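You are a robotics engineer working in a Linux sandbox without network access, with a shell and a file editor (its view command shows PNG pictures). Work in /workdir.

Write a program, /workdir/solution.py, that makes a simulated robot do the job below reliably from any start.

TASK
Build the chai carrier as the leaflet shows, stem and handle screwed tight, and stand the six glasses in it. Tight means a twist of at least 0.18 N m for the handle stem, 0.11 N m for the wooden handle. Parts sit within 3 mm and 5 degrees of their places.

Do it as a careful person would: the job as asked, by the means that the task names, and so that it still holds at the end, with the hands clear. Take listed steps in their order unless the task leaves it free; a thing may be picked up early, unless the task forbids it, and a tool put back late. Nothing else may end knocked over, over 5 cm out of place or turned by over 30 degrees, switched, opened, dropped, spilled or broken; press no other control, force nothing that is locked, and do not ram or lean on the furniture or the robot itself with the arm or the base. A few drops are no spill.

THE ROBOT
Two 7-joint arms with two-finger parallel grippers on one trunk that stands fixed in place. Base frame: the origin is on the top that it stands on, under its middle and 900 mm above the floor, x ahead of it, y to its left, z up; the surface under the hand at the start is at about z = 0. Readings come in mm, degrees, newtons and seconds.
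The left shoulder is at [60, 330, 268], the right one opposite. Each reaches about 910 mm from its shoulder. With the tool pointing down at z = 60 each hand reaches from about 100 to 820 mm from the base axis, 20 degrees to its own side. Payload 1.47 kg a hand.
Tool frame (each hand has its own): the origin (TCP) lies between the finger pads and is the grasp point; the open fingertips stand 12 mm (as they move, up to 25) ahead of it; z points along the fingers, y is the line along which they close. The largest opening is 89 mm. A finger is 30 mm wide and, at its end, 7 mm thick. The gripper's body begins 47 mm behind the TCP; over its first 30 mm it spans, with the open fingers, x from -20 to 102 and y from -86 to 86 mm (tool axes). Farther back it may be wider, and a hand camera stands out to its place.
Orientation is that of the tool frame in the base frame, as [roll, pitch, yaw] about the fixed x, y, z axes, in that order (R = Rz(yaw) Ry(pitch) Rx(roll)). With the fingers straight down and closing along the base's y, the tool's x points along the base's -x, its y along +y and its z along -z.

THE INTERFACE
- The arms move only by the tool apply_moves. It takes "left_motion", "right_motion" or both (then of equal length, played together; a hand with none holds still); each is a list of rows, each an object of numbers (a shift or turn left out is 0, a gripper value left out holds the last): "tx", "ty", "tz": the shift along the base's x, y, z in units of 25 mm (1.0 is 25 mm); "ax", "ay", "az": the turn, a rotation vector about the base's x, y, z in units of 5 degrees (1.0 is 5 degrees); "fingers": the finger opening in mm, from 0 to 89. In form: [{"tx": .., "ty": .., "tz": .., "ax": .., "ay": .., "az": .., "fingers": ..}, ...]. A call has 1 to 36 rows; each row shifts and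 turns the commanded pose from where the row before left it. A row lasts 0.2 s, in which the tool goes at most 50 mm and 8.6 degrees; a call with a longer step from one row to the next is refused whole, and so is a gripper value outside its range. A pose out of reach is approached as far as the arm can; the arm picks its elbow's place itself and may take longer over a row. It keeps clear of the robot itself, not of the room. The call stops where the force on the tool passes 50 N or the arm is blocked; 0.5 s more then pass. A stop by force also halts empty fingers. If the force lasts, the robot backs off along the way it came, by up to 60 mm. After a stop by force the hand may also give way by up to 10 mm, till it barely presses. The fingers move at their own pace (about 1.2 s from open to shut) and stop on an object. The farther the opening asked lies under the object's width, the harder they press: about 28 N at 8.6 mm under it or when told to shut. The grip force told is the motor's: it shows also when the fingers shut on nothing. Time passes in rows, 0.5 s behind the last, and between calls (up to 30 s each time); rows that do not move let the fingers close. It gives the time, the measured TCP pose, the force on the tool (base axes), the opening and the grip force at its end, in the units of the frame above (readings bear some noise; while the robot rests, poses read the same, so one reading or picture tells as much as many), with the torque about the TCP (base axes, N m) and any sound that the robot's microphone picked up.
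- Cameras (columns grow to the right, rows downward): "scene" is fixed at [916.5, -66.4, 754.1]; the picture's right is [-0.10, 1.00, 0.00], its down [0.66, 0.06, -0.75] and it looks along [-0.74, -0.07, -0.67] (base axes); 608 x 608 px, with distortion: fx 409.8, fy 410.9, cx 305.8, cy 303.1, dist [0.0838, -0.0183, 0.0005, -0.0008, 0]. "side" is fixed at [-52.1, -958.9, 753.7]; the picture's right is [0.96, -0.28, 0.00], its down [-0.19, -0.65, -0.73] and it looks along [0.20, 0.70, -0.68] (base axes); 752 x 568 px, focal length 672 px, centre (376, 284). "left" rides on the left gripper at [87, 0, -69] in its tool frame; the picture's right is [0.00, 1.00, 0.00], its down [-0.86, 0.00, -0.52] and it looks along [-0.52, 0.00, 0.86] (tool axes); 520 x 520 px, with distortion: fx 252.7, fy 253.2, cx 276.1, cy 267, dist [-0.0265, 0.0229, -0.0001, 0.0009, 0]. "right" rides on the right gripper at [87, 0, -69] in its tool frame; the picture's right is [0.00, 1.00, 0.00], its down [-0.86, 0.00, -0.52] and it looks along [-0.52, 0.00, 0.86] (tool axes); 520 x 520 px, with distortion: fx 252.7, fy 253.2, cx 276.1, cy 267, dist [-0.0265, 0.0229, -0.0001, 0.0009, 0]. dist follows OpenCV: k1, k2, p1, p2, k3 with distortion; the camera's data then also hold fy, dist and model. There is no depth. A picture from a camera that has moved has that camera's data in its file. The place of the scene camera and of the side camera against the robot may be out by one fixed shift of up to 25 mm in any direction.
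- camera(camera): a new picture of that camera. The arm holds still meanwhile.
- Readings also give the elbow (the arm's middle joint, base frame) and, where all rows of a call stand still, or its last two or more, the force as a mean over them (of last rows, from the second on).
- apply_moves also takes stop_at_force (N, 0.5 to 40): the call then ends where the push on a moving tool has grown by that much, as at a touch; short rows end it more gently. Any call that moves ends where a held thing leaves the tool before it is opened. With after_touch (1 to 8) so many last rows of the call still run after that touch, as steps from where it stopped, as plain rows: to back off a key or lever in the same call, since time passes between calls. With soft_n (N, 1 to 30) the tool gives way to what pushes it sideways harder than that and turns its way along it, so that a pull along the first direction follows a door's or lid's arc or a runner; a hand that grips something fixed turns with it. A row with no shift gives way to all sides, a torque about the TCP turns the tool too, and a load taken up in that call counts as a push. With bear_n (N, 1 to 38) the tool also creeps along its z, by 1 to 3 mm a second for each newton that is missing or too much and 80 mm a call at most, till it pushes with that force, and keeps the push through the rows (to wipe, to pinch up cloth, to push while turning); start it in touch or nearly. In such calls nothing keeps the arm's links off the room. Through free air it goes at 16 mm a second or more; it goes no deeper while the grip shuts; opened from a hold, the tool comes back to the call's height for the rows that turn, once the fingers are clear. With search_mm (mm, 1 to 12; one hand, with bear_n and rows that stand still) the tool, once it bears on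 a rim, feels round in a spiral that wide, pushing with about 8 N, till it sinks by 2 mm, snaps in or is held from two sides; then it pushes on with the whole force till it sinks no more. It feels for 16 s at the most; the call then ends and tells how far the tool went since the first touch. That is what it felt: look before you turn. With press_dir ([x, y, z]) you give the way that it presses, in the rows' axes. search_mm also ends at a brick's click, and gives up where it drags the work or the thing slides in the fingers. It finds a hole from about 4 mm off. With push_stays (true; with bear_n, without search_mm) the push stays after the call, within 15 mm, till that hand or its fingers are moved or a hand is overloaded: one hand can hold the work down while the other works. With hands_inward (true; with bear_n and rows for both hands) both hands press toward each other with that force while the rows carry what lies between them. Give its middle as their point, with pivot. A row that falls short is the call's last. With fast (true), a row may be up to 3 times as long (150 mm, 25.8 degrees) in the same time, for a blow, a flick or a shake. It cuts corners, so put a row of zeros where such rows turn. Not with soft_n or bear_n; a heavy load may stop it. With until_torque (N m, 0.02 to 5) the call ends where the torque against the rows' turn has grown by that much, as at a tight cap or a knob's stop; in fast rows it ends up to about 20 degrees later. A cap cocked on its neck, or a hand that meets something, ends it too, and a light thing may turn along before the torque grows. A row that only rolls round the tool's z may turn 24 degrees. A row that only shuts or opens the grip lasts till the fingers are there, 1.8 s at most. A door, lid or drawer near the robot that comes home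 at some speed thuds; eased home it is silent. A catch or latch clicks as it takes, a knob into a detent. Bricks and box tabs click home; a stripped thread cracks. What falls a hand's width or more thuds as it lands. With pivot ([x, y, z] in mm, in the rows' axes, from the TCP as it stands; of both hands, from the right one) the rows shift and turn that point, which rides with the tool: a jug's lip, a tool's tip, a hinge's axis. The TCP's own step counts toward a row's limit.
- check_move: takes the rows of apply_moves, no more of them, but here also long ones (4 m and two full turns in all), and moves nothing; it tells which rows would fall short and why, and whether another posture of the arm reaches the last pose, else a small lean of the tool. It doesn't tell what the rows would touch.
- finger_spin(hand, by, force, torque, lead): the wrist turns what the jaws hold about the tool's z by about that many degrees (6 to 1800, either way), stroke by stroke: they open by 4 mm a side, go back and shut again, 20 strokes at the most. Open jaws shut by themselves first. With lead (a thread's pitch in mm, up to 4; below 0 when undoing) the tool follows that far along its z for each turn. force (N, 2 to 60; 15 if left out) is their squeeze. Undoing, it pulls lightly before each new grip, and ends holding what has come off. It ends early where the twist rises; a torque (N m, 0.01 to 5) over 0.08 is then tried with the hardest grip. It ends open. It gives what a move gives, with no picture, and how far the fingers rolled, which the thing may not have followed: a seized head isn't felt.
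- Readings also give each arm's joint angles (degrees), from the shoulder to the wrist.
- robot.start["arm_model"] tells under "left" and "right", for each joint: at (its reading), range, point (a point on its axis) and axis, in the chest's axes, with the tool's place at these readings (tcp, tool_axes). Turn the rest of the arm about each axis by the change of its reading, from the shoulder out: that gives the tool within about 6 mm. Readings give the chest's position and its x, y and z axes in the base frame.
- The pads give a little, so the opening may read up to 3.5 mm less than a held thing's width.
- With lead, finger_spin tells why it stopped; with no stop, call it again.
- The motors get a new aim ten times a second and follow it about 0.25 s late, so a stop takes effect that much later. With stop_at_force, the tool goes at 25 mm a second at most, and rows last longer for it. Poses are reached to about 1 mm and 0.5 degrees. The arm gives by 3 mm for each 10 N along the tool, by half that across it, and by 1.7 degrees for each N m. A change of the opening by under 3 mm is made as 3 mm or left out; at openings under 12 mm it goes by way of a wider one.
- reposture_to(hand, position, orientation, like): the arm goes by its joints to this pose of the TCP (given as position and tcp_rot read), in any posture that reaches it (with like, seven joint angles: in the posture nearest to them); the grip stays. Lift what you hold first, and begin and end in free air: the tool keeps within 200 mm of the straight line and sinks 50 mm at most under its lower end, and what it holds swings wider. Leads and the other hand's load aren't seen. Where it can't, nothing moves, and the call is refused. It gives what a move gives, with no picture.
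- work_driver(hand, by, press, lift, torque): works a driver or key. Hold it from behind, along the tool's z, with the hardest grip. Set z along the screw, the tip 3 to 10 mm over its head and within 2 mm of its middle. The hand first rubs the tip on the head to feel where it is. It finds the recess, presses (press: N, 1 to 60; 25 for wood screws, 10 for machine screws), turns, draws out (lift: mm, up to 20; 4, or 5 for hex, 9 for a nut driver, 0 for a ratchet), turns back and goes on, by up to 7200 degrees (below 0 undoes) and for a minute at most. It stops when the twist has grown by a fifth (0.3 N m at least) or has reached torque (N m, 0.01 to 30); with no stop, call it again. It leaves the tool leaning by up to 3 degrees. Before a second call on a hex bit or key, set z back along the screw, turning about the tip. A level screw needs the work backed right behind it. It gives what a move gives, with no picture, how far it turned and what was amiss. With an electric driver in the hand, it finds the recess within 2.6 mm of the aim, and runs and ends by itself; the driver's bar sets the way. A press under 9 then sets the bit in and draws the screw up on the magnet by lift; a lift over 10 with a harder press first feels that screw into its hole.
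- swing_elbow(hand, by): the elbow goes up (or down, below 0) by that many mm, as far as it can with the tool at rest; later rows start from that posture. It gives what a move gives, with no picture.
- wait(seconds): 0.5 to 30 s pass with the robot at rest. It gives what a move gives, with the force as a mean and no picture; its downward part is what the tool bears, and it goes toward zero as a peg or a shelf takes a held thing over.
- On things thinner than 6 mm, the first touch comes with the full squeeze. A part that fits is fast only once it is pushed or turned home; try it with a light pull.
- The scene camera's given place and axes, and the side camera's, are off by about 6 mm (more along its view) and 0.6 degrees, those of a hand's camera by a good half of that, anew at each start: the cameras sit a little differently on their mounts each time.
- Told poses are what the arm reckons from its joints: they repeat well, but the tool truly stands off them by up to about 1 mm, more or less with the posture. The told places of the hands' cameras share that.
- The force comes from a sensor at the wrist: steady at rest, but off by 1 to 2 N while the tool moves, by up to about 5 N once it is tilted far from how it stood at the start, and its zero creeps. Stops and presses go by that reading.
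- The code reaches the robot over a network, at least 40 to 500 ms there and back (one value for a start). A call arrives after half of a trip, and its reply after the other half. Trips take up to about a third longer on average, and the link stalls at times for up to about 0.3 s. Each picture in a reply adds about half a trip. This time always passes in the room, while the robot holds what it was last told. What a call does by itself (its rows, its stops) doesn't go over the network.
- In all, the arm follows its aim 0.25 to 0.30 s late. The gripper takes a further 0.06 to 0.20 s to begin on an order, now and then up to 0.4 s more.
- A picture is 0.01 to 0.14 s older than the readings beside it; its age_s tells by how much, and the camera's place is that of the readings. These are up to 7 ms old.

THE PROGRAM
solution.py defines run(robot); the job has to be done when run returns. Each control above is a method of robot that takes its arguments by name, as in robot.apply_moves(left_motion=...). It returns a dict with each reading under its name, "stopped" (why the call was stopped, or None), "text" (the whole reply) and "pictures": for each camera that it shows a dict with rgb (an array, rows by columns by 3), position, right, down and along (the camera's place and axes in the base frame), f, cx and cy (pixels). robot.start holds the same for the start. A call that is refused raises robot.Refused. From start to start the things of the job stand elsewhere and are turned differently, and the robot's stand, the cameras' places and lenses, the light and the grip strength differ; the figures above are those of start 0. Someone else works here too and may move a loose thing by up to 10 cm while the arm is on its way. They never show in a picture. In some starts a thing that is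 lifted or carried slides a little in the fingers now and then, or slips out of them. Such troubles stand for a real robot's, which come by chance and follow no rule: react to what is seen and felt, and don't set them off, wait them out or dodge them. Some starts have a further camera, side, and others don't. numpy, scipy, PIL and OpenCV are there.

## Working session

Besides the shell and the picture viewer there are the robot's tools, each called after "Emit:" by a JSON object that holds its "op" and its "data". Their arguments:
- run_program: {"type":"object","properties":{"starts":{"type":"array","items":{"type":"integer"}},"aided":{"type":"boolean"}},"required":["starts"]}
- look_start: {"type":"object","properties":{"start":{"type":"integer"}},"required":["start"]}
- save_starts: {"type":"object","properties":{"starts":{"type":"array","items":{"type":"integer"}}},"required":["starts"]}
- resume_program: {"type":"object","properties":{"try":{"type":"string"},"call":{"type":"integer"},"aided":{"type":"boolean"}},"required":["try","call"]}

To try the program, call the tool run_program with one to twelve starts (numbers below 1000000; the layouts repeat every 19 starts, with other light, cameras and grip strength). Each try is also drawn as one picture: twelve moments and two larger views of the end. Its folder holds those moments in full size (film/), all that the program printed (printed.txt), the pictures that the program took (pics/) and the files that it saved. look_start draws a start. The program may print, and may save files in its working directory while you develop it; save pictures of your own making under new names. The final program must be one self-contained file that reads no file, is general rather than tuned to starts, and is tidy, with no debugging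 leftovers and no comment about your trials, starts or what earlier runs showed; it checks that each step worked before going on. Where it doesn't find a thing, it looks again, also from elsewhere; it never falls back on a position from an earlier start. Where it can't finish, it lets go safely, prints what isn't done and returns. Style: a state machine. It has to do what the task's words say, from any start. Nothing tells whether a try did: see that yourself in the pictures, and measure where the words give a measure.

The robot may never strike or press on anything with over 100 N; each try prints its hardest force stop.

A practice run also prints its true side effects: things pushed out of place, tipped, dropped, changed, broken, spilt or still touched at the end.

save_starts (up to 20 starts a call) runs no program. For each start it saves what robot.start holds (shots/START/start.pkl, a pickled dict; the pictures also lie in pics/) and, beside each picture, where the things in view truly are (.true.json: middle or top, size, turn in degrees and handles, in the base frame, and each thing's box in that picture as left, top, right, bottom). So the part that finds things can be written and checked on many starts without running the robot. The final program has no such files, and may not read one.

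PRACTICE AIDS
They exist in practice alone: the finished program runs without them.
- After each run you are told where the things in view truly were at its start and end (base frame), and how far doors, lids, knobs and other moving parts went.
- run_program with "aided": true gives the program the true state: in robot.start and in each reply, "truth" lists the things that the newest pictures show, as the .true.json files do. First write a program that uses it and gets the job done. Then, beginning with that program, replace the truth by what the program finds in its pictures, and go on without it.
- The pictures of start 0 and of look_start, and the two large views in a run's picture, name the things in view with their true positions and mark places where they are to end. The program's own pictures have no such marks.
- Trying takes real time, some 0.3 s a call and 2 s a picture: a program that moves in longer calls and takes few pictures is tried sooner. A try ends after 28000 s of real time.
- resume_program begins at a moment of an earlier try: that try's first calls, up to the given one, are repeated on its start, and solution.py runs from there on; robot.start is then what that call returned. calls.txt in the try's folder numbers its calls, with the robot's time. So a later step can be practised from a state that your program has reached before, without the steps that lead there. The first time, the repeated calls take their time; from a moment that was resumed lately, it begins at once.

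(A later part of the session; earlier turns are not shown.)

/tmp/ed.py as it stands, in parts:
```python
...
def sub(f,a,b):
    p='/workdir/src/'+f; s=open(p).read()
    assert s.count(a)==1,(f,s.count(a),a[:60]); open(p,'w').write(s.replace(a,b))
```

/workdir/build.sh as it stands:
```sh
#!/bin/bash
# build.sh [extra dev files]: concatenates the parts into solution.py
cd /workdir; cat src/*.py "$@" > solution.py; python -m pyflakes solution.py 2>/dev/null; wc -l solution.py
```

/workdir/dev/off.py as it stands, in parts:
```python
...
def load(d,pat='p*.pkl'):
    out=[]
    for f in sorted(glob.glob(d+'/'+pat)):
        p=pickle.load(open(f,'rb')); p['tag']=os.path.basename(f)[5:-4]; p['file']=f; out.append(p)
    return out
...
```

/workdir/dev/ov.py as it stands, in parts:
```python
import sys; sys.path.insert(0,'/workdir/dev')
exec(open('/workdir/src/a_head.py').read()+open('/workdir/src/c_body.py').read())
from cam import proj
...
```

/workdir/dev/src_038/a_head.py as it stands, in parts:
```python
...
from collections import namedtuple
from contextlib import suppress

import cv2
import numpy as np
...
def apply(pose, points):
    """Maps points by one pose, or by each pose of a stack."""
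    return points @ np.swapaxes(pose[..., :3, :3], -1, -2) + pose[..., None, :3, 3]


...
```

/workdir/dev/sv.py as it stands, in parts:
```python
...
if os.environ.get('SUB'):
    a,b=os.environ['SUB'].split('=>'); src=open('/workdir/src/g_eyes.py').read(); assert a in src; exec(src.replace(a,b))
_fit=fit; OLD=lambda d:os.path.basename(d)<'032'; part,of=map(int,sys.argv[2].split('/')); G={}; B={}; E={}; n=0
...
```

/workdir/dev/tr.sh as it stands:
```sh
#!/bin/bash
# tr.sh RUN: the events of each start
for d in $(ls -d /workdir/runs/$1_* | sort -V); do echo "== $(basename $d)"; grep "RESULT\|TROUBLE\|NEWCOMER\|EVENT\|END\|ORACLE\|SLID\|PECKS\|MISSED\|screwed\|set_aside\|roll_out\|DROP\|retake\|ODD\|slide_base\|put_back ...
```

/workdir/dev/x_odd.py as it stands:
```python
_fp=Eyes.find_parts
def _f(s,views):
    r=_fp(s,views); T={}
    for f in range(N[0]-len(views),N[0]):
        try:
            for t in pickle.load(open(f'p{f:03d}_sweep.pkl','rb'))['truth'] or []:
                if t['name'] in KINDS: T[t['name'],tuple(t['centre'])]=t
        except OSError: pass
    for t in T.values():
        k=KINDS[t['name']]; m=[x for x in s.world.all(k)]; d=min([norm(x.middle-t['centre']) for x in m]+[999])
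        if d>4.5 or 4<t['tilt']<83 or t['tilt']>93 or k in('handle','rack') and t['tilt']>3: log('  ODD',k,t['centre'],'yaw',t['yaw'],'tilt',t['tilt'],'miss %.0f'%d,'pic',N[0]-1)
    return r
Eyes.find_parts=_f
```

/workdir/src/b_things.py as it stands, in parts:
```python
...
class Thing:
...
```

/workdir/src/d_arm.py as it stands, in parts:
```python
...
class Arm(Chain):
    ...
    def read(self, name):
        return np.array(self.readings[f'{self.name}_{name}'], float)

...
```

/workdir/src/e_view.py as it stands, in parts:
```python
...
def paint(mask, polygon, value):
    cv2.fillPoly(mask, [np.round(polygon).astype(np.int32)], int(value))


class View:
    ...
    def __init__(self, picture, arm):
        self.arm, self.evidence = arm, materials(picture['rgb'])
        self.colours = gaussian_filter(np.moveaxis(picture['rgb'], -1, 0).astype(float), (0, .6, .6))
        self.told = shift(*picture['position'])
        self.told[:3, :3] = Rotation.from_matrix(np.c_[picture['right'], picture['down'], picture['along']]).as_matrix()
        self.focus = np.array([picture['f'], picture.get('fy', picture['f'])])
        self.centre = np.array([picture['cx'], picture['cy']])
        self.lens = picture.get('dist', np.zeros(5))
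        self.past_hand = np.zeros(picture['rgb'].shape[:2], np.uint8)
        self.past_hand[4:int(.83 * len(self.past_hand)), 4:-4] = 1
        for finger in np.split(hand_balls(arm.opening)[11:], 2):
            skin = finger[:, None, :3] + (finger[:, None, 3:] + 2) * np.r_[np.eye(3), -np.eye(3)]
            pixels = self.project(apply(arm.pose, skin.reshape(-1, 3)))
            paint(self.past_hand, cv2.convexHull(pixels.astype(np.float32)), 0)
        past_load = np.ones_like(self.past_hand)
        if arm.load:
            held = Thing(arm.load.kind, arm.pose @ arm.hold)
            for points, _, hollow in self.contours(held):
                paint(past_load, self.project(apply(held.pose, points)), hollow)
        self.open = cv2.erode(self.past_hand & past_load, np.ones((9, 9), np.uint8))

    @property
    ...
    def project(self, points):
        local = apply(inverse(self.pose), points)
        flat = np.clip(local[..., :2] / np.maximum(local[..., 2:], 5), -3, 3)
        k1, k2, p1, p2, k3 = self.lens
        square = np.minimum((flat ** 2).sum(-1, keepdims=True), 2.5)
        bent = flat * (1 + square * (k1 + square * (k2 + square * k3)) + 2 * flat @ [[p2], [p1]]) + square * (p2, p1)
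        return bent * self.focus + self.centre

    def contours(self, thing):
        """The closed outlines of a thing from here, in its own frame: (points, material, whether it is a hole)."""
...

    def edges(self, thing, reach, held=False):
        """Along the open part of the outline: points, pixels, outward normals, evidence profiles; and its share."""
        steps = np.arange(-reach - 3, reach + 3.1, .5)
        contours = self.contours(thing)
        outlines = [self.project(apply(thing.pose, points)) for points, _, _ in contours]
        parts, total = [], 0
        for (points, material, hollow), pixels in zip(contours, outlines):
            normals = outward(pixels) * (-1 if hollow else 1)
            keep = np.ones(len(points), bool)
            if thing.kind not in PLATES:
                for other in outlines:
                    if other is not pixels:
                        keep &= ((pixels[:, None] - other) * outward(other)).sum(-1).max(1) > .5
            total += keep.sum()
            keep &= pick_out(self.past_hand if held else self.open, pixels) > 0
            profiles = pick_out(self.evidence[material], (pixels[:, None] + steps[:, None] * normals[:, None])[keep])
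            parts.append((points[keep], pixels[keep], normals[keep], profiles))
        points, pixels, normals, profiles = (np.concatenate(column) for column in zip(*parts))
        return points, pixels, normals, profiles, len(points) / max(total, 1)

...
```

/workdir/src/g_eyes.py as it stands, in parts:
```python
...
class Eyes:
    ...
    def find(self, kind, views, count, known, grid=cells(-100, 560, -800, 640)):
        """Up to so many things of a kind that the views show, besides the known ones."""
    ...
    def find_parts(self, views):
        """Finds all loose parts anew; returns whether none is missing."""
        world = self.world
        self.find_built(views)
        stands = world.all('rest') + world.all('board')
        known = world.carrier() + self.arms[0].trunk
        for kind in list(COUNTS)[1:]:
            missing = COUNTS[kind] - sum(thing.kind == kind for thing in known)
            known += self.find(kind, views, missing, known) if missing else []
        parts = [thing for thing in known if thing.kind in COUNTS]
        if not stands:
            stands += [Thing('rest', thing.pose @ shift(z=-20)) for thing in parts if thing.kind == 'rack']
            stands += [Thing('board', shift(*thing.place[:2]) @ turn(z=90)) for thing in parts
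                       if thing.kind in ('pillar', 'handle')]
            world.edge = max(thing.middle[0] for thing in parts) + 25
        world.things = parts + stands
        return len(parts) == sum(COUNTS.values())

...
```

```bash
cd /workdir && export OMP_NUM_THREADS=1 OPENBLAS_NUM_THREADS=1; dev/tr.sh 043 150 | sed -n "/start242/,/refusals/p" | head -14; SUB="        found = {}=>        if kind=='pillar': print([(Thing(kind,s.pose).middle.round().tolist(),round(float(s.score),2),round(float(s.seen),2),collides(Thing(kind,s.pose),known)) for s in sightings if s.score>.1])
        found = {}" python dev/sv.py '043_start242' 0/1 | head -8 | cut -c1-500
```

```text
== 043_start242
  61.0 set_aside stem[114. -86.  13.]
 108.3 set_aside stem[305.  90.  13.]
 172.6 DROP pillar over [ 294.3 -155.7   40.4]
 175.6 TROUBLE in fit_part : injected drop
 238.7   EVENT reposture_to stopped (right hand): the held thing left the tool; the commanded pose is now the measured one ['heard: thud'] [299.1 -72.
 238.7 TROUBLE in fit_part : stopped (right hand): the held thing left the tool; the commanded pose is now the measured one
 280.2   parts False base[ 276. -100.   39.] rack[ 262. -395.   23.] handle[ 430. -453.   32.] stem[109. -89.  45.] pillar[ 429. -401.   36.] pillar[ 
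 280.2   ODD pillar [124.0, -115.0, 7.0] yaw -4.0 tilt 90 miss 370 pic 30
 324.4   ODD pillar [124.0, -115.0, 7.0] yaw -4.0 tilt 90 miss 21 pic 36
 351.7 DROP pillar over [ 287.5 -147.4   33.5]
 354.4 TROUBLE in fit_part : injected drop
 396.7   parts False base[ 276. -100.   39.] rack[ 262. -395.   23.] handle[ 430. -453.   32.] stem[108. -89.  45.] pillar[ 430. -361.   36.] pillar[ 
 396.7   ODD pillar [124.0, -115.0, 7.0] yaw -4.0 tilt 90 miss 192 pic 44
[([430.0, -281.0, 36.0], 0.68, 1.0, False), ([429.0, -401.0, 36.0], 0.68, 1.0, False), ([429.0, -361.0, 36.0], 0.68, 1.0, False), ([429.0, -321.0, 36.0], 0.63, 1.0, False), ([428.0, -400.0, 46.0], 0.53, 1.0, False), ([429.0, -280.0, 46.0], 0.49, 1.0, False), ([428.0, -361.0, 46.0], 0.49, 1.0, False), ([428.0, -321.0, 46.0], 0.51, 1.0, False), ([125.0, -108.0, 46.0], 0.13, 1.0, False), ([443.0, -311.0, 7.0], 0.29, 1.0, False), ([440.0, -390.0, 7.0], 0.16, 1.0, False), ([442.0, -355.0, 7.0], 0.24,
[([429.0, -361.0, 36.0], 0.75, 1.0, False), ([429.0, -321.0, 36.0], 0.73, 1.0, False), ([429.0, -401.0, 36.0], 0.74, 1.0, False), ([429.0, -361.0, 46.0], 0.61, 1.0, False), ([429.0, -321.0, 46.0], 0.63, 1.0, False), ([428.0, -400.0, 46.0], 0.61, 1.0, False), ([302.0, -170.0, 46.0], 0.25, 1.0, False), ([321.0, -187.0, 46.0], 0.21, 1.0, False), ([314.0, -183.0, 23.0], 0.77, 1.0, False), ([306.0, -176.0, 23.0], 0.52, 1.0, False), ([438.0, -421.0, 23.0], 0.36, 1.0, False), ([452.0, -362.0, 23.0], 0.
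[([430.0, -361.0, 36.0], 0.75, 1.0, False), ([429.0, -401.0, 36.0], 0.76, 1.0, False), ([429.0, -321.0, 36.0], 0.73, 1.0, False), ([128.0, -119.0, 36.0], 0.23, 1.0, False), ([128.0, -95.0, 36.0], 0.11, 1.0, False), ([428.0, -400.0, 46.0], 0.62, 1.0, False), ([429.0, -360.0, 46.0], 0.59, 1.0, False), ([429.0, -321.0, 46.0], 0.63, 1.0, False), ([131.0, -121.0, 46.0], 0.17, 1.0, False), ([133.0, -96.0, 46.0], 0.13, 1.0, False), ([123.0, -136.0, 7.0], 0.29, 1.0, False), ([437.0, -335.0, 23.0], 0.29,
043_start242 p025 False []
[([430.0, -361.0, 36.0], 0.75, 1.0, False), ([430.0, -401.0, 36.0], 0.73, 1.0, False), ([129.0, -118.0, 36.0], 0.24, 1.0, False), ([129.0, -97.0, 36.0], 0.12, 1.0, False), ([429.0, -361.0, 46.0], 0.6, 1.0, False), ([429.0, -400.0, 46.0], 0.6, 1.0, False), ([131.0, -121.0, 46.0], 0.16, 1.0, False), ([133.0, -96.0, 46.0], 0.11, 1.0, False), ([329.0, -129.0, 46.0], 0.21, 1.0, False), ([315.0, -135.0, 23.0], 0.71, 1.0, False), ([123.0, -137.0, 7.0], 0.26, 1.0, False), ([335.0, -129.0, 23.0], 0.31, 1
043_start242 p039 False []
[([123.0, -137.0, 7.0], 0.29, 1.0, False)]
043_start242 p062 False []Exception ignored on flushing sys.stdout:
BrokenPipeError: [Errno 32] Broken pipe
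```

```bash
cd /workdir && cat > /tmp/e1.py <<'EOF'
exec(open('/tmp/ed.py').read())
sub('e_view.py', """        past_load = np.ones_like(self.past_hand)
        if arm.load:
            held = Thing(arm.load.kind, arm.pose @ arm.hold)
            for points, _, hollow in self.contours(held):
                paint(past_load, self.project(apply(held.pose, points)), hollow)
        self.open = cv2.erode(self.past_hand & past_load, np.ones((9, 9), np.uint8))
""", """        past_load = self.past([Thing(arm.load.kind, arm.pose @ arm.hold)] if arm.load else [])
        self.open = cv2.erode(self.past_hand & past_load, np.ones((9, 9), np.uint8))
""")
sub('e_view.py', """    def edges(self, thing, reach, held=False):
""", """    def past(self, things):
        \"\"\"The part of the picture that the things don't cover.\"\"\"
        mask = np.ones_like(self.past_hand)
        for thing in things:
            for points, _, hollow in self.contours(thing):
                paint(mask, self.project(apply(thing.pose, points)), hollow)
        return mask

    def without(self, things):
        view = copy(self)
        view.open = self.open & cv2.erode(self.past(things), np.ones((5, 5), np.uint8))
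        return view

    def edges(self, thing, reach, held=False):
""")
sub('a_head.py', "from contextlib import suppress\n", "from contextlib import suppress\nfrom copy import copy\n")
sub('g_eyes.py', """            known += self.find(kind, views, missing, known) if missing else []
""", """            brass = [thing for thing in known if thing.kind in ('stem', 'pillar')]
            known += self.find(kind, [view.without(brass) for view in views], missing, known) if missing else []
""")
EOF
python /tmp/e1.py; export OMP_NUM_THREADS=1 OPENBLAS_NUM_THREADS=1; (timeout 570 python dev/sv.py '0[34][0-9]_*' 0/2 > /tmp/sv0.txt 2>&1 &) ; timeout 570 python dev/sv.py '0[34][0-9]_*' 1/2 > /tmp/sv1.txt 2>&1; sleep 5; cut -c1-200 /tmp/sv0.txt /tmp/sv1.txt
```

```text
031_start110 p049 False []
031_start110 p059 False []
031_start123 p000 True ['pillar[ 449. -451.    7.] miss 36']
115 surveys
base err 0.7/2.3 good [0.0, 0.0, 0.0] bad [0]
rack err 1.1/2.5 good [0.58, 0.61, 0.65] bad [0.38, 0.38, 0.38]
handle err 1.3/4.9 good [0.36, 0.67, 0.73] bad [0.34, 0.35, 0.5]
stem err 1.0/2.3 good [0.44, 0.48, 0.63] bad [0.35, 0.36, 0.37]
pillar err 1.0/3.8 good [0.41, 0.54, 0.65] bad [0.38, 0.43, 0.49]
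glass err 1.2/3.1 good [0.23, 0.35, 0.43] bad [0.19, 0.24, 0.24]
```

```bash
cd /workdir && sleep 30; cat /tmp/sv1.txt | cut -c1-200; export OMP_NUM_THREADS=1 OPENBLAS_NUM_THREADS=1; python dev/sv.py '043_start242' 0/1 | cut -c1-200
```

```text
5 surveys
base err 1.0/1.0 good [0.0, 0.0, 0.0] bad [0]
rack err 1.3/1.3 good [0.71, 0.71, 0.73] bad [0.31, 0.31, 0.31]
handle err 1.6/1.7 good [0.74, 0.74, 0.75] bad [0]
stem err 0.8/1.1 good [0.61, 0.61, 0.62] bad [0.25, 0.28, 0.29]
pillar err 1.2/2.2 good [0.63, 0.64, 0.73] bad [0.2, 0.24, 0.29]
glass err 1.1/2.7 good [0.42, 0.42, 0.45] bad [0.05]
```

```bash
cd /workdir && rm -rf dev/src_044 && cp -r src dev/src_044 && ./build.sh dev/x_log.py dev/x_odd.py
```

```text
1823 solution.py
```

Emit:
{"op": "run_program", "data": {"starts": [250,251,252,253,254,255,256,257,258,259,260,261], "aided": true}}

```text
start 250: the program ran to its end; ended at 1065 s after 524 calls; force stops 0; side effects: none; picture: runs/044_start250/film.png
truly, at the start (base frame, mm): carrier base middle [274.0, 0.0, 39.0], turned -90.0 degrees; glass rack middle [257.0, -343.0, 23.0], turned -103.0 degrees; brass pillar middle [429.0, -180.0, 36.0], turned 90.0 degrees; brass pillar middle [429.0, -220.0, 36.0], turned 90.0 degrees; brass pillar middle [429.0, -260.0, 36.0], turned 90.0 degrees; brass pillar middle [429.0, -300.0, 36.0], turned 90.0 degrees; chai glass middle [109.0, 136.0, 43.0], turned 46.0 degrees; chai glass middle [359.0, 395.0, 43.0], turned 49.0 degrees; chai glass middle [93.0, 28.0, 43.0], turned 76.0 degrees; chai glass middle [375.0, 275.0, 43.0], turned 59.0 degrees; chai glass middle [413.0, 126.0, 43.0], turned -18.0 degrees; chai glass middle [231.0, 224.0, 43.0], turned 129.0 degrees; handle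 stem middle [115.0, -67.0, 13.0], turned -134.0 degrees; wooden handle middle [429.0, -352.0, 32.0], turned 0.0 degrees; leaflet middle [596.0, 152.0, 133.0], turned -85.0 degrees; watering can middle [650.0, -220.0, 105.0], turned 160.0 degrees
truly, at the end (base frame, mm): carrier base middle [274.0, -1.0, 39.0], turned -90.0 degrees; glass rack middle [275.0, -1.0, 59.0], turned -90.0 degrees; brass pillar middle [346.0, -119.0, 36.0], turned 89.0 degrees; brass pillar middle [202.0, -118.0, 36.0], turned 80.0 degrees; brass pillar middle [202.0, 117.0, 36.0], turned 148.0 degrees; brass pillar middle [346.0, 117.0, 36.0], turned 108.0 degrees; chai glass middle [319.0, -79.0, 59.0], turned 64.0 degrees; chai glass middle [231.0, 77.0, 59.0], turned -36.0 degrees; chai glass middle [231.0, -1.0, 59.0], turned 51.0 degrees; chai glass middle [230.0, -79.0, 59.0], turned -141.0 degrees; chai glass middle [319.0, -1.0, 59.0], turned -41.0 degrees; chai glass middle [320.0, 77.0, 59.0], turned 123.0 degrees; handle stem middle [274.0, -1.0, 107.0], turned -34.0 degrees; wooden handle middle [274.0, -1.0, 156.0], turned -93.0 degrees
The chai carrier is built and the six glasses stand in it.
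troubles 1

start 251: the program ran to its end; ended at 988 s after 526 calls; force stops 0; side effects: none; picture: runs/044_start251/film.png
truly, at the start (base frame, mm): carrier base middle [200.0, -84.0, 39.0], turned 89.0 degrees; glass rack middle [246.0, -407.0, 23.0], turned -92.0 degrees; brass pillar middle [429.0, -280.0, 36.0], turned 90.0 degrees; brass pillar middle [429.0, -320.0, 36.0], turned 90.0 degrees; brass pillar middle [429.0, -360.0, 36.0], turned 90.0 degrees; brass pillar middle [429.0, -400.0, 36.0], turned 90.0 degrees; chai glass middle [150.0, 235.0, 43.0], turned -39.0 degrees; chai glass middle [194.0, 102.0, 43.0], turned 174.0 degrees; chai glass middle [289.0, 99.0, 43.0], turned -74.0 degrees; chai glass middle [408.0, -1.0, 43.0], turned 105.0 degrees; chai glass middle [422.0, 258.0, 43.0], turned 98.0 degrees; chai glass middle [248.0, 209.0, 43.0], turned 36.0 degrees; handle stem middle [393.0, -100.0, 13.0], turned 68.0 degrees; wooden handle middle [429.0, -452.0, 32.0], turned 0.0 degrees; leaflet middle [604.0, 50.0, 133.0], turned -89.0 degrees; parts board middle [429.0, -370.0, 12.0], turned -90.0 degrees
truly, at the end (base frame, mm): carrier base middle [205.0, -85.0, 39.0], turned 89.0 degrees; glass rack middle [205.0, -85.0, 59.0], turned 89.0 degrees; brass pillar middle [280.0, 31.0, 36.0], turned 38.0 degrees; brass pillar middle [136.0, 34.0, 36.0], turned 31.0 degrees; brass pillar middle [274.0, -205.0, 36.0], turned 121.0 degrees; brass pillar middle [130.0, -201.0, 36.0], turned 18.0 degrees; chai glass middle [248.0, -164.0, 59.0], turned -29.0 degrees; chai glass middle [249.0, -86.0, 59.0], turned 150.0 degrees; chai glass middle [163.0, -83.0, 59.0], turned -132.0 degrees; chai glass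 middle [251.0, -7.0, 59.0], turned 2.0 degrees; chai glass middle [159.0, -161.0, 59.0], turned 37.0 degrees; chai glass middle [163.0, -6.0, 59.0], turned 148.0 degrees; handle stem middle [205.0, -85.0, 107.0], turned -168.0 degrees; wooden handle middle [205.0, -85.0, 156.0], turned -90.0 degrees
truly, parts that move: spray bottle trigger turns from 0 (shut) to 20 (open) degrees: -0 at the start, -0 to -0 on the way, -0 at the end
The chai carrier is built and the six glasses stand in it.
troubles 1

start 252: the program ran to its end; ended at 756 s after 466 calls; force stops 0; side effects: none; picture: runs/044_start252/film.png
truly, at the start (base frame, mm): carrier base middle [221.0, -56.0, 39.0], turned -7.0 degrees; glass rack middle [244.0, -347.0, 23.0], turned -69.0 degrees; brass pillar middle [429.0, -180.0, 36.0], turned 90.0 degrees; brass pillar middle [429.0, -220.0, 36.0], turned 90.0 degrees; brass pillar middle [429.0, -260.0, 36.0], turned 90.0 degrees; brass pillar middle [429.0, -300.0, 36.0], turned 90.0 degrees; chai glass middle [190.0, 123.0, 43.0], turned -155.0 degrees; chai glass middle [234.0, 437.0, 43.0], turned 175.0 degrees; chai glass middle [83.0, 170.0, 43.0], turned 114.0 degrees; chai glass middle [356.0, 220.0, 43.0], turned -152.0 degrees; chai glass middle [395.0, 304.0, 43.0], turned 179.0 degrees; chai glass middle [288.0, 317.0, 43.0], turned 150.0 degrees; handle stem middle [242.0, 226.0, 13.0], turned -167.0 degrees; wooden handle middle [429.0, -352.0, 32.0], turned 0.0 degrees; watering can middle [650.0, -220.0, 105.0], turned 160.0 degrees; parts board middle [429.0, -270.0, 12.0], turned -90.0 degrees
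truly, at the end (base frame, mm): carrier base middle [218.0, -57.0, 39.0], turned -7.0 degrees; glass rack middle [218.0, -57.0, 59.0], turned -7.0 degrees; brass pillar middle [327.0, -142.0, 36.0], turned 102.0 degrees; brass pillar middle [344.0, 1.0, 36.0], turned 165.0 degrees; brass pillar middle [110.0, 29.0, 36.0], turned 53.0 degrees; brass pillar middle [92.0, -114.0, 36.0], turned -156.0 degrees; chai glass middle [223.0, -13.0, 59.0], turned -119.0 degrees; chai glass middle [137.0, -91.0, 59.0], turned -32.0 degrees; chai glass middle [214.0, -100.0, 59.0], turned 131.0 degrees; chai glass middle [292.0, -110.0, 59.0], turned -115.0 degrees; chai glass middle [147.0, -3.0, 59.0], turned 104.0 degrees; chai glass middle [302.0, -23.0, 59.0], turned 176.0 degrees; handle stem middle [218.0, -57.0, 107.0], turned -41.0 degrees; wooden handle middle [218.0, -57.0, 156.0], turned 173.0 degrees
truly, parts that move: spray bottle trigger turns from 0 (shut) to 20 (open) degrees: -0 at the start, -0 to -0 on the way, -0 at the end
The chai carrier is built and the six glasses stand in it.
troubles 0

start 253: the program ran to its end; ended at 812 s after 481 calls; force stops 0; side effects: none; picture: runs/044_start253/film.png
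truly, at the start (base frame, mm): carrier base middle [264.0, -110.0, 39.0], turned -92.0 degrees; glass rack middle [239.0, -436.0, 23.0], turned -107.0 degrees; brass pillar middle [427.0, -281.0, 36.0], turned 89.0 degrees; brass pillar middle [426.0, -321.0, 36.0], turned 89.0 degrees; brass pillar middle [426.0, -361.0, 36.0], turned 89.0 degrees; brass pillar middle [425.0, -401.0, 36.0], turned 89.0 degrees; chai glass middle [131.0, 163.0, 43.0], turned -2.0 degrees; chai glass middle [308.0, 261.0, 43.0], turned 82.0 degrees; chai glass middle [416.0, 57.0, 43.0], turned -105.0 degrees; chai glass middle [334.0, 124.0, 43.0], turned 3.0 degrees; chai glass middle [121.0, 59.0, 43.0], turned -168.0 degrees; chai glass middle [416.0, 244.0, 43.0], turned 175.0 degrees; handle stem middle [423.0, 322.0, 13.0], turned 24.0 degrees; wooden handle middle [424.0, -453.0, 32.0], turned -1.0 degrees; leaflet middle [607.0, 44.0, 133.0], turned -89.0 degrees; watering can middle [650.0, -320.0, 105.0], turned 160.0 degrees
truly, at the end (base frame, mm): carrier base middle [264.0, -109.0, 39.0], turned -93.0 degrees; glass rack middle [264.0, -108.0, 59.0], turned 87.0 degrees; brass pillar middle [330.0, -230.0, 36.0], turned 60.0 degrees; brass pillar middle [342.0, 6.0, 36.0], turned -117.0 degrees; brass pillar middle [198.0, 13.0, 36.0], turned -138.0 degrees; brass pillar middle [187.0, -223.0, 36.0], turned -104.0 degrees; chai glass middle [304.0, -188.0, 59.0], turned 14.0 degrees; chai glass middle [223.0, -28.0, 59.0], turned 174.0 degrees; chai glass middle [220.0, -105.0, 59.0], turned -110.0 degrees; chai glass middle [313.0, -32.0, 59.0], turned -11.0 degrees; chai glass middle [309.0, -109.0, 59.0], turned 138.0 degrees; chai glass middle [217.0,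 -184.0, 59.0], turned 145.0 degrees; handle stem middle [264.0, -109.0, 107.0], turned -80.0 degrees; wooden handle middle [264.0, -109.0, 156.0], turned 87.0 degrees; plate rest middle [240.0, -435.0, 10.0], turned -107.0 degrees
truly, parts that move: spray bottle trigger turns from 0 (shut) to 20 (open) degrees: -0 at the start, -0 to -0 on the way, -0 at the end
The chai carrier is built and the six glasses stand in it.
troubles 0

start 254: the program ran to its end; ended at 1268 s after 743 calls; force stops 0; side effects: none; picture: runs/044_start254/film.png
truly, at the start (base frame, mm): carrier base middle [304.0, -204.0, 39.0], turned -90.0 degrees; glass rack middle [253.0, -496.0, 23.0], turned -89.0 degrees; brass pillar middle [429.0, -380.0, 36.0], turned 90.0 degrees; brass pillar middle [429.0, -420.0, 36.0], turned 90.0 degrees; brass pillar middle [429.0, -460.0, 36.0], turned 90.0 degrees; brass pillar middle [429.0, -500.0, 36.0], turned 90.0 degrees; chai glass middle [376.0, 26.0, 43.0], turned 98.0 degrees; chai glass middle [116.0, -120.0, 43.0], turned -78.0 degrees; chai glass middle [126.0, -10.0, 43.0], turned 55.0 degrees; chai glass middle [249.0, 269.0, 43.0], turned 177.0 degrees; chai glass middle [332.0, 161.0, 43.0], turned -165.0 degrees; chai glass middle [257.0, 49.0, 43.0], turned 62.0 degrees; handle stem middle [21.0, -158.0, 13.0], turned 122.0 degrees; wooden handle middle [429.0, -552.0, 32.0], turned 0.0 degrees; leaflet middle [579.0, -73.0, 133.0], turned -82.0 degrees; spray bottle trigger middle [767.0, -94.0, 225.0], turned to -0.0 degrees (shut 0.0, open 20.0)
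truly, at the end (base frame, mm): carrier base middle [301.0, -205.0, 39.0], turned -90.0 degrees; glass rack middle [300.0, -205.0, 59.0], turned 89.0 degrees; brass pillar middle [372.0, -324.0, 36.0], turned 86.0 degrees; brass pillar middle [373.0, -88.0, 36.0], turned 59.0 degrees; brass pillar middle [229.0, -86.0, 36.0], turned 162.0 degrees; brass pillar middle [228.0, -323.0, 36.0], turned -172.0 degrees; chai glass middle [257.0, -205.0, 59.0], turned 164.0 degrees; chai glass middle [344.0, -206.0, 59.0], turned -127.0 degrees; chai glass middle [344.0, -283.0, 59.0], turned 33.0 degrees; chai glass middle [256.0, -283.0, 59.0], turned 174.0 degrees; chai glass middle [257.0, -126.0, 59.0], turned -105.0 degrees; chai glass middle [345.0, -128.0, 59.0], turned -17.0 degrees; handle stem middle [301.0, -205.0, 107.0], turned -109.0 degrees; wooden handle middle [301.0, -205.0, 156.0], turned 70.0 degrees; plate rest middle [252.0, -496.0, 10.0], turned -89.0 degrees
truly, parts that move: spray bottle trigger turns from 0 (shut) to 20 (open) degrees: -0 at the start, -0 to -0 on the way, -0 at the end
The chai carrier is built and the six glasses stand in it.
troubles 6

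start 255: the program ran to its end; ended at 832 s after 458 calls; force stops 0; side effects: none; picture: runs/044_start255/film.png
truly, at the start (base frame, mm): carrier base middle [262.0, -197.0, 39.0], turned -91.0 degrees; glass rack middle [225.0, -536.0, 23.0], turned -110.0 degrees; brass pillar middle [429.0, -380.0, 36.0], turned 90.0 degrees; brass pillar middle [429.0, -420.0, 36.0], turned 90.0 degrees; brass pillar middle [429.0, -460.0, 36.0], turned 90.0 degrees; brass pillar middle [429.0, -500.0, 36.0], turned 90.0 degrees; chai glass middle [175.0, 13.0, 43.0], turned -138.0 degrees; chai glass middle [304.0, 78.0, 43.0], turned -4.0 degrees; chai glass middle [422.0, -223.0, 43.0], turned -162.0 degrees; chai glass middle [349.0, -11.0, 43.0], turned 175.0 degrees; chai glass middle [414.0, 116.0, 43.0], turned 106.0 degrees; chai glass middle [366.0, 257.0, 43.0], turned 54.0 degrees; handle stem middle [206.0, 193.0, 13.0], turned -179.0 degrees; wooden handle middle [429.0, -552.0, 32.0], turned 0.0 degrees; plate rest middle [225.0, -536.0, 10.0], turned -110.0 degrees; leaflet middle [594.0, -58.0, 133.0], turned -92.0 degrees
truly, at the end (base frame, mm): carrier base middle [285.0, -199.0, 39.0], turned -91.0 degrees; glass rack middle [285.0, -199.0, 59.0], turned 89.0 degrees; brass pillar middle [355.0, -318.0, 36.0], turned 90.0 degrees; brass pillar middle [359.0, -82.0, 36.0], turned 48.0 degrees; brass pillar middle [215.0, -80.0, 36.0], turned 164.0 degrees; brass pillar middle [211.0, -316.0, 36.0], turned -148.0 degrees; chai glass middle [333.0, -121.0, 59.0], turned -165.0 degrees; chai glass middle [242.0, -120.0, 59.0], turned 51.0 degrees; chai glass middle [329.0, -200.0, 59.0], turned -148.0 degrees; chai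 glass middle [243.0, -199.0, 59.0], turned 101.0 degrees; chai glass middle [330.0, -277.0, 59.0], turned 44.0 degrees; chai glass middle [239.0, -278.0, 59.0], turned -142.0 degrees; handle stem middle [285.0, -199.0, 107.0], turned -74.0 degrees; wooden handle middle [285.0, -199.0, 156.0], turned 92.0 degrees; plate rest middle [225.0, -536.0, 10.0], turned -110.0 degrees
truly, parts that move: spray bottle trigger turns from 0 (shut) to 20 (open) degrees: -0 at the start, -0 to -0 on the way, -0 at the end
The chai carrier is built and the six glasses stand in it.
troubles 0

start 256: the program ran to its end; ended at 934 s after 446 calls; force stops 0; side effects: none; picture: runs/044_start256/film.png
truly, at the start (base frame, mm): carrier base middle [258.0, -251.0, 39.0], turned 179.0 degrees; glass rack middle [221.0, -543.0, 23.0], turned -100.0 degrees; brass pillar middle [429.0, -380.0, 36.0], turned 90.0 degrees; brass pillar middle [429.0, -420.0, 36.0], turned 90.0 degrees; brass pillar middle [429.0, -460.0, 36.0], turned 90.0 degrees; brass pillar middle [429.0, -500.0, 36.0], turned 90.0 degrees; chai glass middle [132.0, 160.0, 43.0], turned 144.0 degrees; chai glass middle [306.0, -88.0, 43.0], turned -178.0 degrees; chai glass middle [389.0, 22.0, 43.0], turned 69.0 degrees; chai glass middle [254.0, 70.0, 43.0], turned 167.0 degrees; chai glass middle [406.0, 234.0, 43.0], turned 172.0 degrees; chai glass middle [108.0, -1.0, 43.0], turned 133.0 degrees; handle stem middle [213.0, -114.0, 13.0], turned -14.0 degrees; wooden handle middle [429.0, -552.0, 32.0], turned 0.0 degrees; leaflet middle [578.0, -67.0, 133.0], turned -94.0 degrees; parts board middle [429.0, -470.0, 12.0], turned -90.0 degrees
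truly, at the end (base frame, mm): carrier base middle [292.0, -251.0, 39.0], turned -160.0 degrees; glass rack middle [292.0, -252.0, 59.0], turned 20.0 degrees; brass pillar middle [378.0, -143.0, 36.0], turned 135.0 degrees; brass pillar middle [427.0, -279.0, 36.0], turned 83.0 degrees; brass pillar middle [205.0, -359.0, 36.0], turned -22.0 degrees; brass pillar middle [156.0, -224.0, 36.0], turned -122.0 degrees; chai glass middle [233.0, -319.0, 59.0], turned 107.0 degrees; chai glass middle [307.0, -293.0, 59.0], turned 177.0 degrees; chai glass middle [277.0, -211.0, 59.0], turned 41.0 degrees; chai glass middle [380.0, -267.0, 59.0], turned 163.0 degrees; chai glass middle [205.0, -237.0, 59.0], turned 63.0 degrees; chai glass middle [350.0, -185.0, 59.0], turned 141.0 degrees; handle stem middle [292.0, -251.0, 107.0], turned -13.0 degrees; wooden handle middle [292.0, -251.0, 156.0], turned -157.0 degrees; plate rest middle [221.0, -544.0, 10.0], turned -100.0 degrees
truly, parts that move: spray bottle trigger turns from 0 (shut) to 20 (open) degrees: -0 at the start, -0 to -0 on the way, -0 at the end
The chai carrier is built and the six glasses stand in it.
troubles 0

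start 257: the program ran to its end; ended at 888 s after 459 calls; force stops 0; side effects: none; picture: runs/044_start257/film.png
truly, at the start (base frame, mm): carrier base middle [245.0, -251.0, 39.0], turned -89.0 degrees; glass rack middle [153.0, -533.0, 23.0], turned -87.0 degrees; brass pillar middle [379.0, -430.0, 36.0], turned 90.0 degrees; brass pillar middle [379.0, -470.0, 36.0], turned 90.0 degrees; brass pillar middle [379.0, -510.0, 36.0], turned 90.0 degrees; brass pillar middle [379.0, -550.0, 36.0], turned 90.0 degrees; chai glass middle [232.0, 11.0, 43.0], turned -42.0 degrees; chai glass middle [317.0, 198.0, 43.0], turned 148.0 degrees; chai glass middle [335.0, -54.0, 43.0], turned 69.0 degrees; chai glass middle [327.0, 75.0, 43.0], turned 12.0 degrees; chai glass middle [16.0, -144.0, 43.0], turned 111.0 degrees; chai glass middle [108.0, 115.0, 43.0], turned -52.0 degrees; handle stem middle [174.0, 214.0, 13.0], turned -34.0 degrees; wooden handle middle [379.0, -602.0, 32.0], turned 0.0 degrees; leaflet middle [544.0, -35.0, 133.0], turned -87.0 degrees; flask cup middle [760.0, 100.0, 241.0], turned 90.0 degrees
truly, at the end (base frame, mm): carrier base middle [303.0, -241.0, 39.0], turned -99.0 degrees; glass rack middle [303.0, -241.0, 59.0], turned 81.0 degrees; brass pillar middle [356.0, -368.0, 36.0], turned 112.0 degrees; brass pillar middle [250.0, -113.0, 36.0], turned -129.0 degrees; brass pillar middle [392.0, -135.0, 36.0], turned 80.0 degrees; brass pillar middle [213.0, -346.0, 36.0], turned -130.0 degrees; chai glass middle [258.0, -235.0, 59.0], turned -93.0 degrees; chai glass middle [247.0, -311.0, 59.0], turned -51.0 degrees; chai glass middle [345.0, -248.0, 59.0], turned 136.0 degrees; chai glass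 middle [271.0, -157.0, 59.0], turned -59.0 degrees; chai glass middle [334.0, -326.0, 59.0], turned -13.0 degrees; chai glass middle [359.0, -171.0, 59.0], turned -26.0 degrees; handle stem middle [303.0, -241.0, 107.0], turned -113.0 degrees; wooden handle middle [303.0, -241.0, 156.0], turned 79.0 degrees; plate rest middle [153.0, -533.0, 10.0], turned -87.0 degrees
truly, parts that move: spray bottle trigger turns from 0 (shut) to 20 (open) degrees: -0 at the start, -0 to -0 on the way, -0 at the end
The chai carrier is built and the six glasses stand in it.
troubles 0

start 258: the program ran to its end; ended at 939 s after 514 calls; force stops 0; side effects: none; picture: runs/044_start258/film.png
truly, at the start (base frame, mm): carrier base middle [262.0, -207.0, 39.0], turned -89.0 degrees; glass rack middle [236.0, -521.0, 23.0], turned -90.0 degrees; brass pillar middle [429.0, -380.0, 36.0], turned 90.0 degrees; brass pillar middle [429.0, -420.0, 36.0], turned 90.0 degrees; brass pillar middle [429.0, -460.0, 36.0], turned 90.0 degrees; brass pillar middle [429.0, -500.0, 36.0], turned 90.0 degrees; chai glass middle [100.0, 39.0, 43.0], turned 76.0 degrees; chai glass middle [404.0, -88.0, 43.0], turned -4.0 degrees; chai glass middle [279.0, 63.0, 43.0], turned 40.0 degrees; chai glass middle [414.0, 196.0, 43.0], turned -113.0 degrees; chai glass middle [381.0, 89.0, 43.0], turned 178.0 degrees; chai glass middle [248.0, 211.0, 43.0], turned 69.0 degrees; handle stem middle [122.0, 129.0, 13.0], turned -174.0 degrees; wooden handle middle [429.0, -552.0, 32.0], turned 0.0 degrees; leaflet middle [602.0, -66.0, 133.0], turned -88.0 degrees; watering can middle [650.0, -420.0, 105.0], turned 160.0 degrees
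truly, at the end (base frame, mm): carrier base middle [284.0, -196.0, 39.0], turned -89.0 degrees; glass rack middle [284.0, -197.0, 59.0], turned 91.0 degrees; brass pillar middle [358.0, -313.0, 36.0], turned 154.0 degrees; brass pillar middle [209.0, -80.0, 36.0], turned -166.0 degrees; brass pillar middle [353.0, -77.0, 36.0], turned 152.0 degrees; brass pillar middle [214.0, -316.0, 36.0], turned -122.0 degrees; chai glass middle [329.0, -276.0, 59.0], turned -15.0 degrees; chai glass middle [327.0, -197.0, 59.0], turned -25.0 degrees; chai glass middle [239.0, -197.0, 59.0], turned 12.0 degrees; chai glass middle [242.0, -277.0, 59.0], turned 44.0 degrees; chai glass middle [327.0, -118.0, 59.0], turned 138.0 degrees; chai glass middle [238.0, -120.0, 59.0], turned 180.0 degrees; handle stem middle [284.0, -196.0, 107.0], turned -48.0 degrees; wooden handle middle [284.0, -196.0, 156.0], turned 89.0 degrees; plate rest middle [237.0, -521.0, 10.0], turned -90.0 degrees
truly, parts that move: spray bottle trigger turns from 0 (shut) to 20 (open) degrees: -0 at the start, -0 to -0 on the way, -0 at the end
The chai carrier is built and the six glasses stand in it.
troubles 0

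start 259: the program ran to its end; ended at 849 s after 448 calls; force stops 0; side effects: none; picture: runs/044_start259/film.png
truly, at the start (base frame, mm): carrier base middle [274.0, -200.0, 39.0], turned -90.0 degrees; glass rack middle [268.0, -524.0, 23.0], turned -79.0 degrees; brass pillar middle [429.0, -380.0, 36.0], turned 90.0 degrees; brass pillar middle [429.0, -420.0, 36.0], turned 90.0 degrees; brass pillar middle [429.0, -460.0, 36.0], turned 90.0 degrees; brass pillar middle [429.0, -500.0, 36.0], turned 90.0 degrees; chai glass middle [313.0, 267.0, 43.0], turned -5.0 degrees; chai glass middle [80.0, -85.0, 43.0], turned -47.0 degrees; chai glass middle [224.0, 102.0, 43.0], turned -76.0 degrees; chai glass middle [422.0, -269.0, 43.0], turned 34.0 degrees; chai glass middle [355.0, 33.0, 43.0], turned -130.0 degrees; chai glass middle [141.0, 61.0, 43.0], turned -80.0 degrees; handle stem middle [148.0, -223.0, 13.0], turned -125.0 degrees; wooden handle middle [429.0, -552.0, 32.0], turned 0.0 degrees; leaflet middle [592.0, -50.0, 133.0], turned -89.0 degrees; spray bottle trigger middle [767.0, -94.0, 225.0], turned to -0.0 degrees (shut 0.0, open 20.0)
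truly, at the end (base frame, mm): carrier base middle [271.0, -203.0, 39.0], turned -90.0 degrees; glass rack middle [271.0, -203.0, 59.0], turned 90.0 degrees; brass pillar middle [343.0, -85.0, 36.0], turned 145.0 degrees; brass pillar middle [343.0, -320.0, 36.0], turned -146.0 degrees; brass pillar middle [199.0, -85.0, 36.0], turned -137.0 degrees; brass pillar middle [200.0, -321.0, 36.0], turned -165.0 degrees; chai glass middle [227.0, -282.0, 59.0], turned 150.0 degrees; chai glass middle [228.0, -204.0, 59.0], turned -134.0 degrees; chai glass middle [226.0, -125.0, 59.0], turned 18.0 degrees; chai glass middle [314.0, -204.0, 59.0], turned 51.0 degrees; chai glass middle [316.0, -125.0, 59.0], turned -107.0 degrees; chai glass middle [316.0, -283.0, 59.0], turned -169.0 degrees; handle stem middle [271.0, -203.0, 107.0], turned -127.0 degrees; wooden handle middle [271.0, -203.0, 156.0], turned 88.0 degrees; plate rest middle [268.0, -524.0, 10.0], turned -79.0 degrees
truly, parts that move: spray bottle trigger turns from 0 (shut) to 20 (open) degrees: -0 at the start, -0 to -0 on the way, -0 at the end
The chai carrier is built and the six glasses stand in it.
troubles 0

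start 260: the program ran to its end; ended at 752 s after 467 calls; force stops 0; side effects: none; picture: runs/044_start260/film.png
truly, at the start (base frame, mm): carrier base middle [198.0, -91.0, 39.0], turned -65.0 degrees; glass rack middle [263.0, -414.0, 23.0], turned -97.0 degrees; brass pillar middle [429.0, -280.0, 36.0], turned 90.0 degrees; brass pillar middle [429.0, -320.0, 36.0], turned 90.0 degrees; brass pillar middle [429.0, -360.0, 36.0], turned 90.0 degrees; brass pillar middle [429.0, -400.0, 36.0], turned 90.0 degrees; chai glass middle [389.0, -177.0, 43.0], turned 141.0 degrees; chai glass middle [314.0, 132.0, 43.0], turned -155.0 degrees; chai glass middle [411.0, 124.0, 43.0], turned -156.0 degrees; chai glass middle [341.0, 226.0, 43.0], turned -139.0 degrees; chai glass middle [96.0, 208.0, 43.0], turned 163.0 degrees; chai glass middle [195.0, 206.0, 43.0], turned 127.0 degrees; handle stem middle [394.0, -51.0, 13.0], turned 120.0 degrees; wooden handle middle [429.0, -452.0, 32.0], turned 0.0 degrees; parts board middle [429.0, -370.0, 12.0], turned -90.0 degrees; watering can middle [650.0, -320.0, 105.0], turned 160.0 degrees
truly, at the end (base frame, mm): carrier base middle [209.0, -93.0, 39.0], turned -76.0 degrees; glass rack middle [209.0, -92.0, 59.0], turned 104.0 degrees; brass pillar middle [308.0, -190.0, 36.0], turned 62.0 degrees; brass pillar middle [250.0, 39.0, 36.0], turned 140.0 degrees; brass pillar middle [111.0, 4.0, 36.0], turned -12.0 degrees; brass pillar middle [168.0, -225.0, 36.0], turned -143.0 degrees; chai glass middle [253.0, -82.0, 59.0], turned 126.0 degrees; chai glass middle [166.0, -104.0, 59.0], turned 106.0 degrees; chai glass middle [233.0, -5.0, 59.0], turned -40.0 degrees; chai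 glass middle [185.0, -179.0, 59.0], turned -60.0 degrees; chai glass middle [147.0, -27.0, 59.0], turned -65.0 degrees; chai glass middle [272.0, -158.0, 59.0], turned -100.0 degrees; handle stem middle [209.0, -93.0, 107.0], turned 139.0 degrees; wooden handle middle [209.0, -93.0, 156.0], turned 104.0 degrees
The chai carrier is built and the six glasses stand in it.
troubles 0

start 261: the program ran to its end; ended at 1156 s after 542 calls; force stops 0; side effects: none; picture: runs/044_start261/film.png
truly, at the start (base frame, mm): carrier base middle [276.0, -99.0, 39.0], turned -92.0 degrees; glass rack middle [262.0, -395.0, 23.0], turned -98.0 degrees; brass pillar middle [429.0, -280.0, 36.0], turned 90.0 degrees; brass pillar middle [429.0, -320.0, 36.0], turned 90.0 degrees; brass pillar middle [429.0, -360.0, 36.0], turned 90.0 degrees; brass pillar middle [429.0, -400.0, 36.0], turned 90.0 degrees; chai glass middle [333.0, 246.0, 43.0], turned 14.0 degrees; chai glass middle [193.0, 105.0, 43.0], turned 94.0 degrees; chai glass middle [406.0, 115.0, 43.0], turned -90.0 degrees; chai glass middle [420.0, -128.0, 43.0], turned 14.0 degrees; chai glass middle [422.0, 255.0, 43.0], turned 99.0 degrees; chai glass middle [110.0, 84.0, 43.0], turned -90.0 degrees; handle stem middle [113.0, -85.0, 13.0], turned -94.0 degrees; wooden handle middle [429.0, -452.0, 32.0], turned 0.0 degrees; leaflet middle [593.0, 65.0, 133.0], turned -87.0 degrees; parts board middle [429.0, -370.0, 12.0], turned -90.0 degrees
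truly, at the end (base frame, mm): carrier base middle [276.0, -98.0, 39.0], turned -92.0 degrees; glass rack middle [276.0, -98.0, 59.0], turned 88.0 degrees; brass pillar middle [343.0, -219.0, 36.0], turned -14.0 degrees; brass pillar middle [352.0, 17.0, 36.0], turned 128.0 degrees; brass pillar middle [208.0, 23.0, 36.0], turned 92.0 degrees; brass pillar middle [199.0, -213.0, 36.0], turned -101.0 degrees; chai glass middle [236.0, -19.0, 59.0], turned -106.0 degrees; chai glass middle [231.0, -95.0, 59.0], turned 83.0 degrees; chai glass middle [318.0, -178.0, 59.0], turned -40.0 degrees; chai glass middle [320.0, -100.0, 59.0], turned 39.0 degrees; chai glass middle [230.0, -174.0, 59.0], turned 162.0 degrees; chai glass middle [324.0, -22.0, 59.0], turned -87.0 degrees; handle stem middle [276.0, -98.0, 107.0], turned -101.0 degrees; wooden handle middle [276.0, -98.0, 156.0], turned 90.0 degrees
truly, parts that move: spray bottle trigger turns from 0 (shut) to 20 (open) degrees: -0 at the start, -0 to -0 on the way, -0 at the end
The chai carrier is built and the six glasses stand in it.
troubles 1
```

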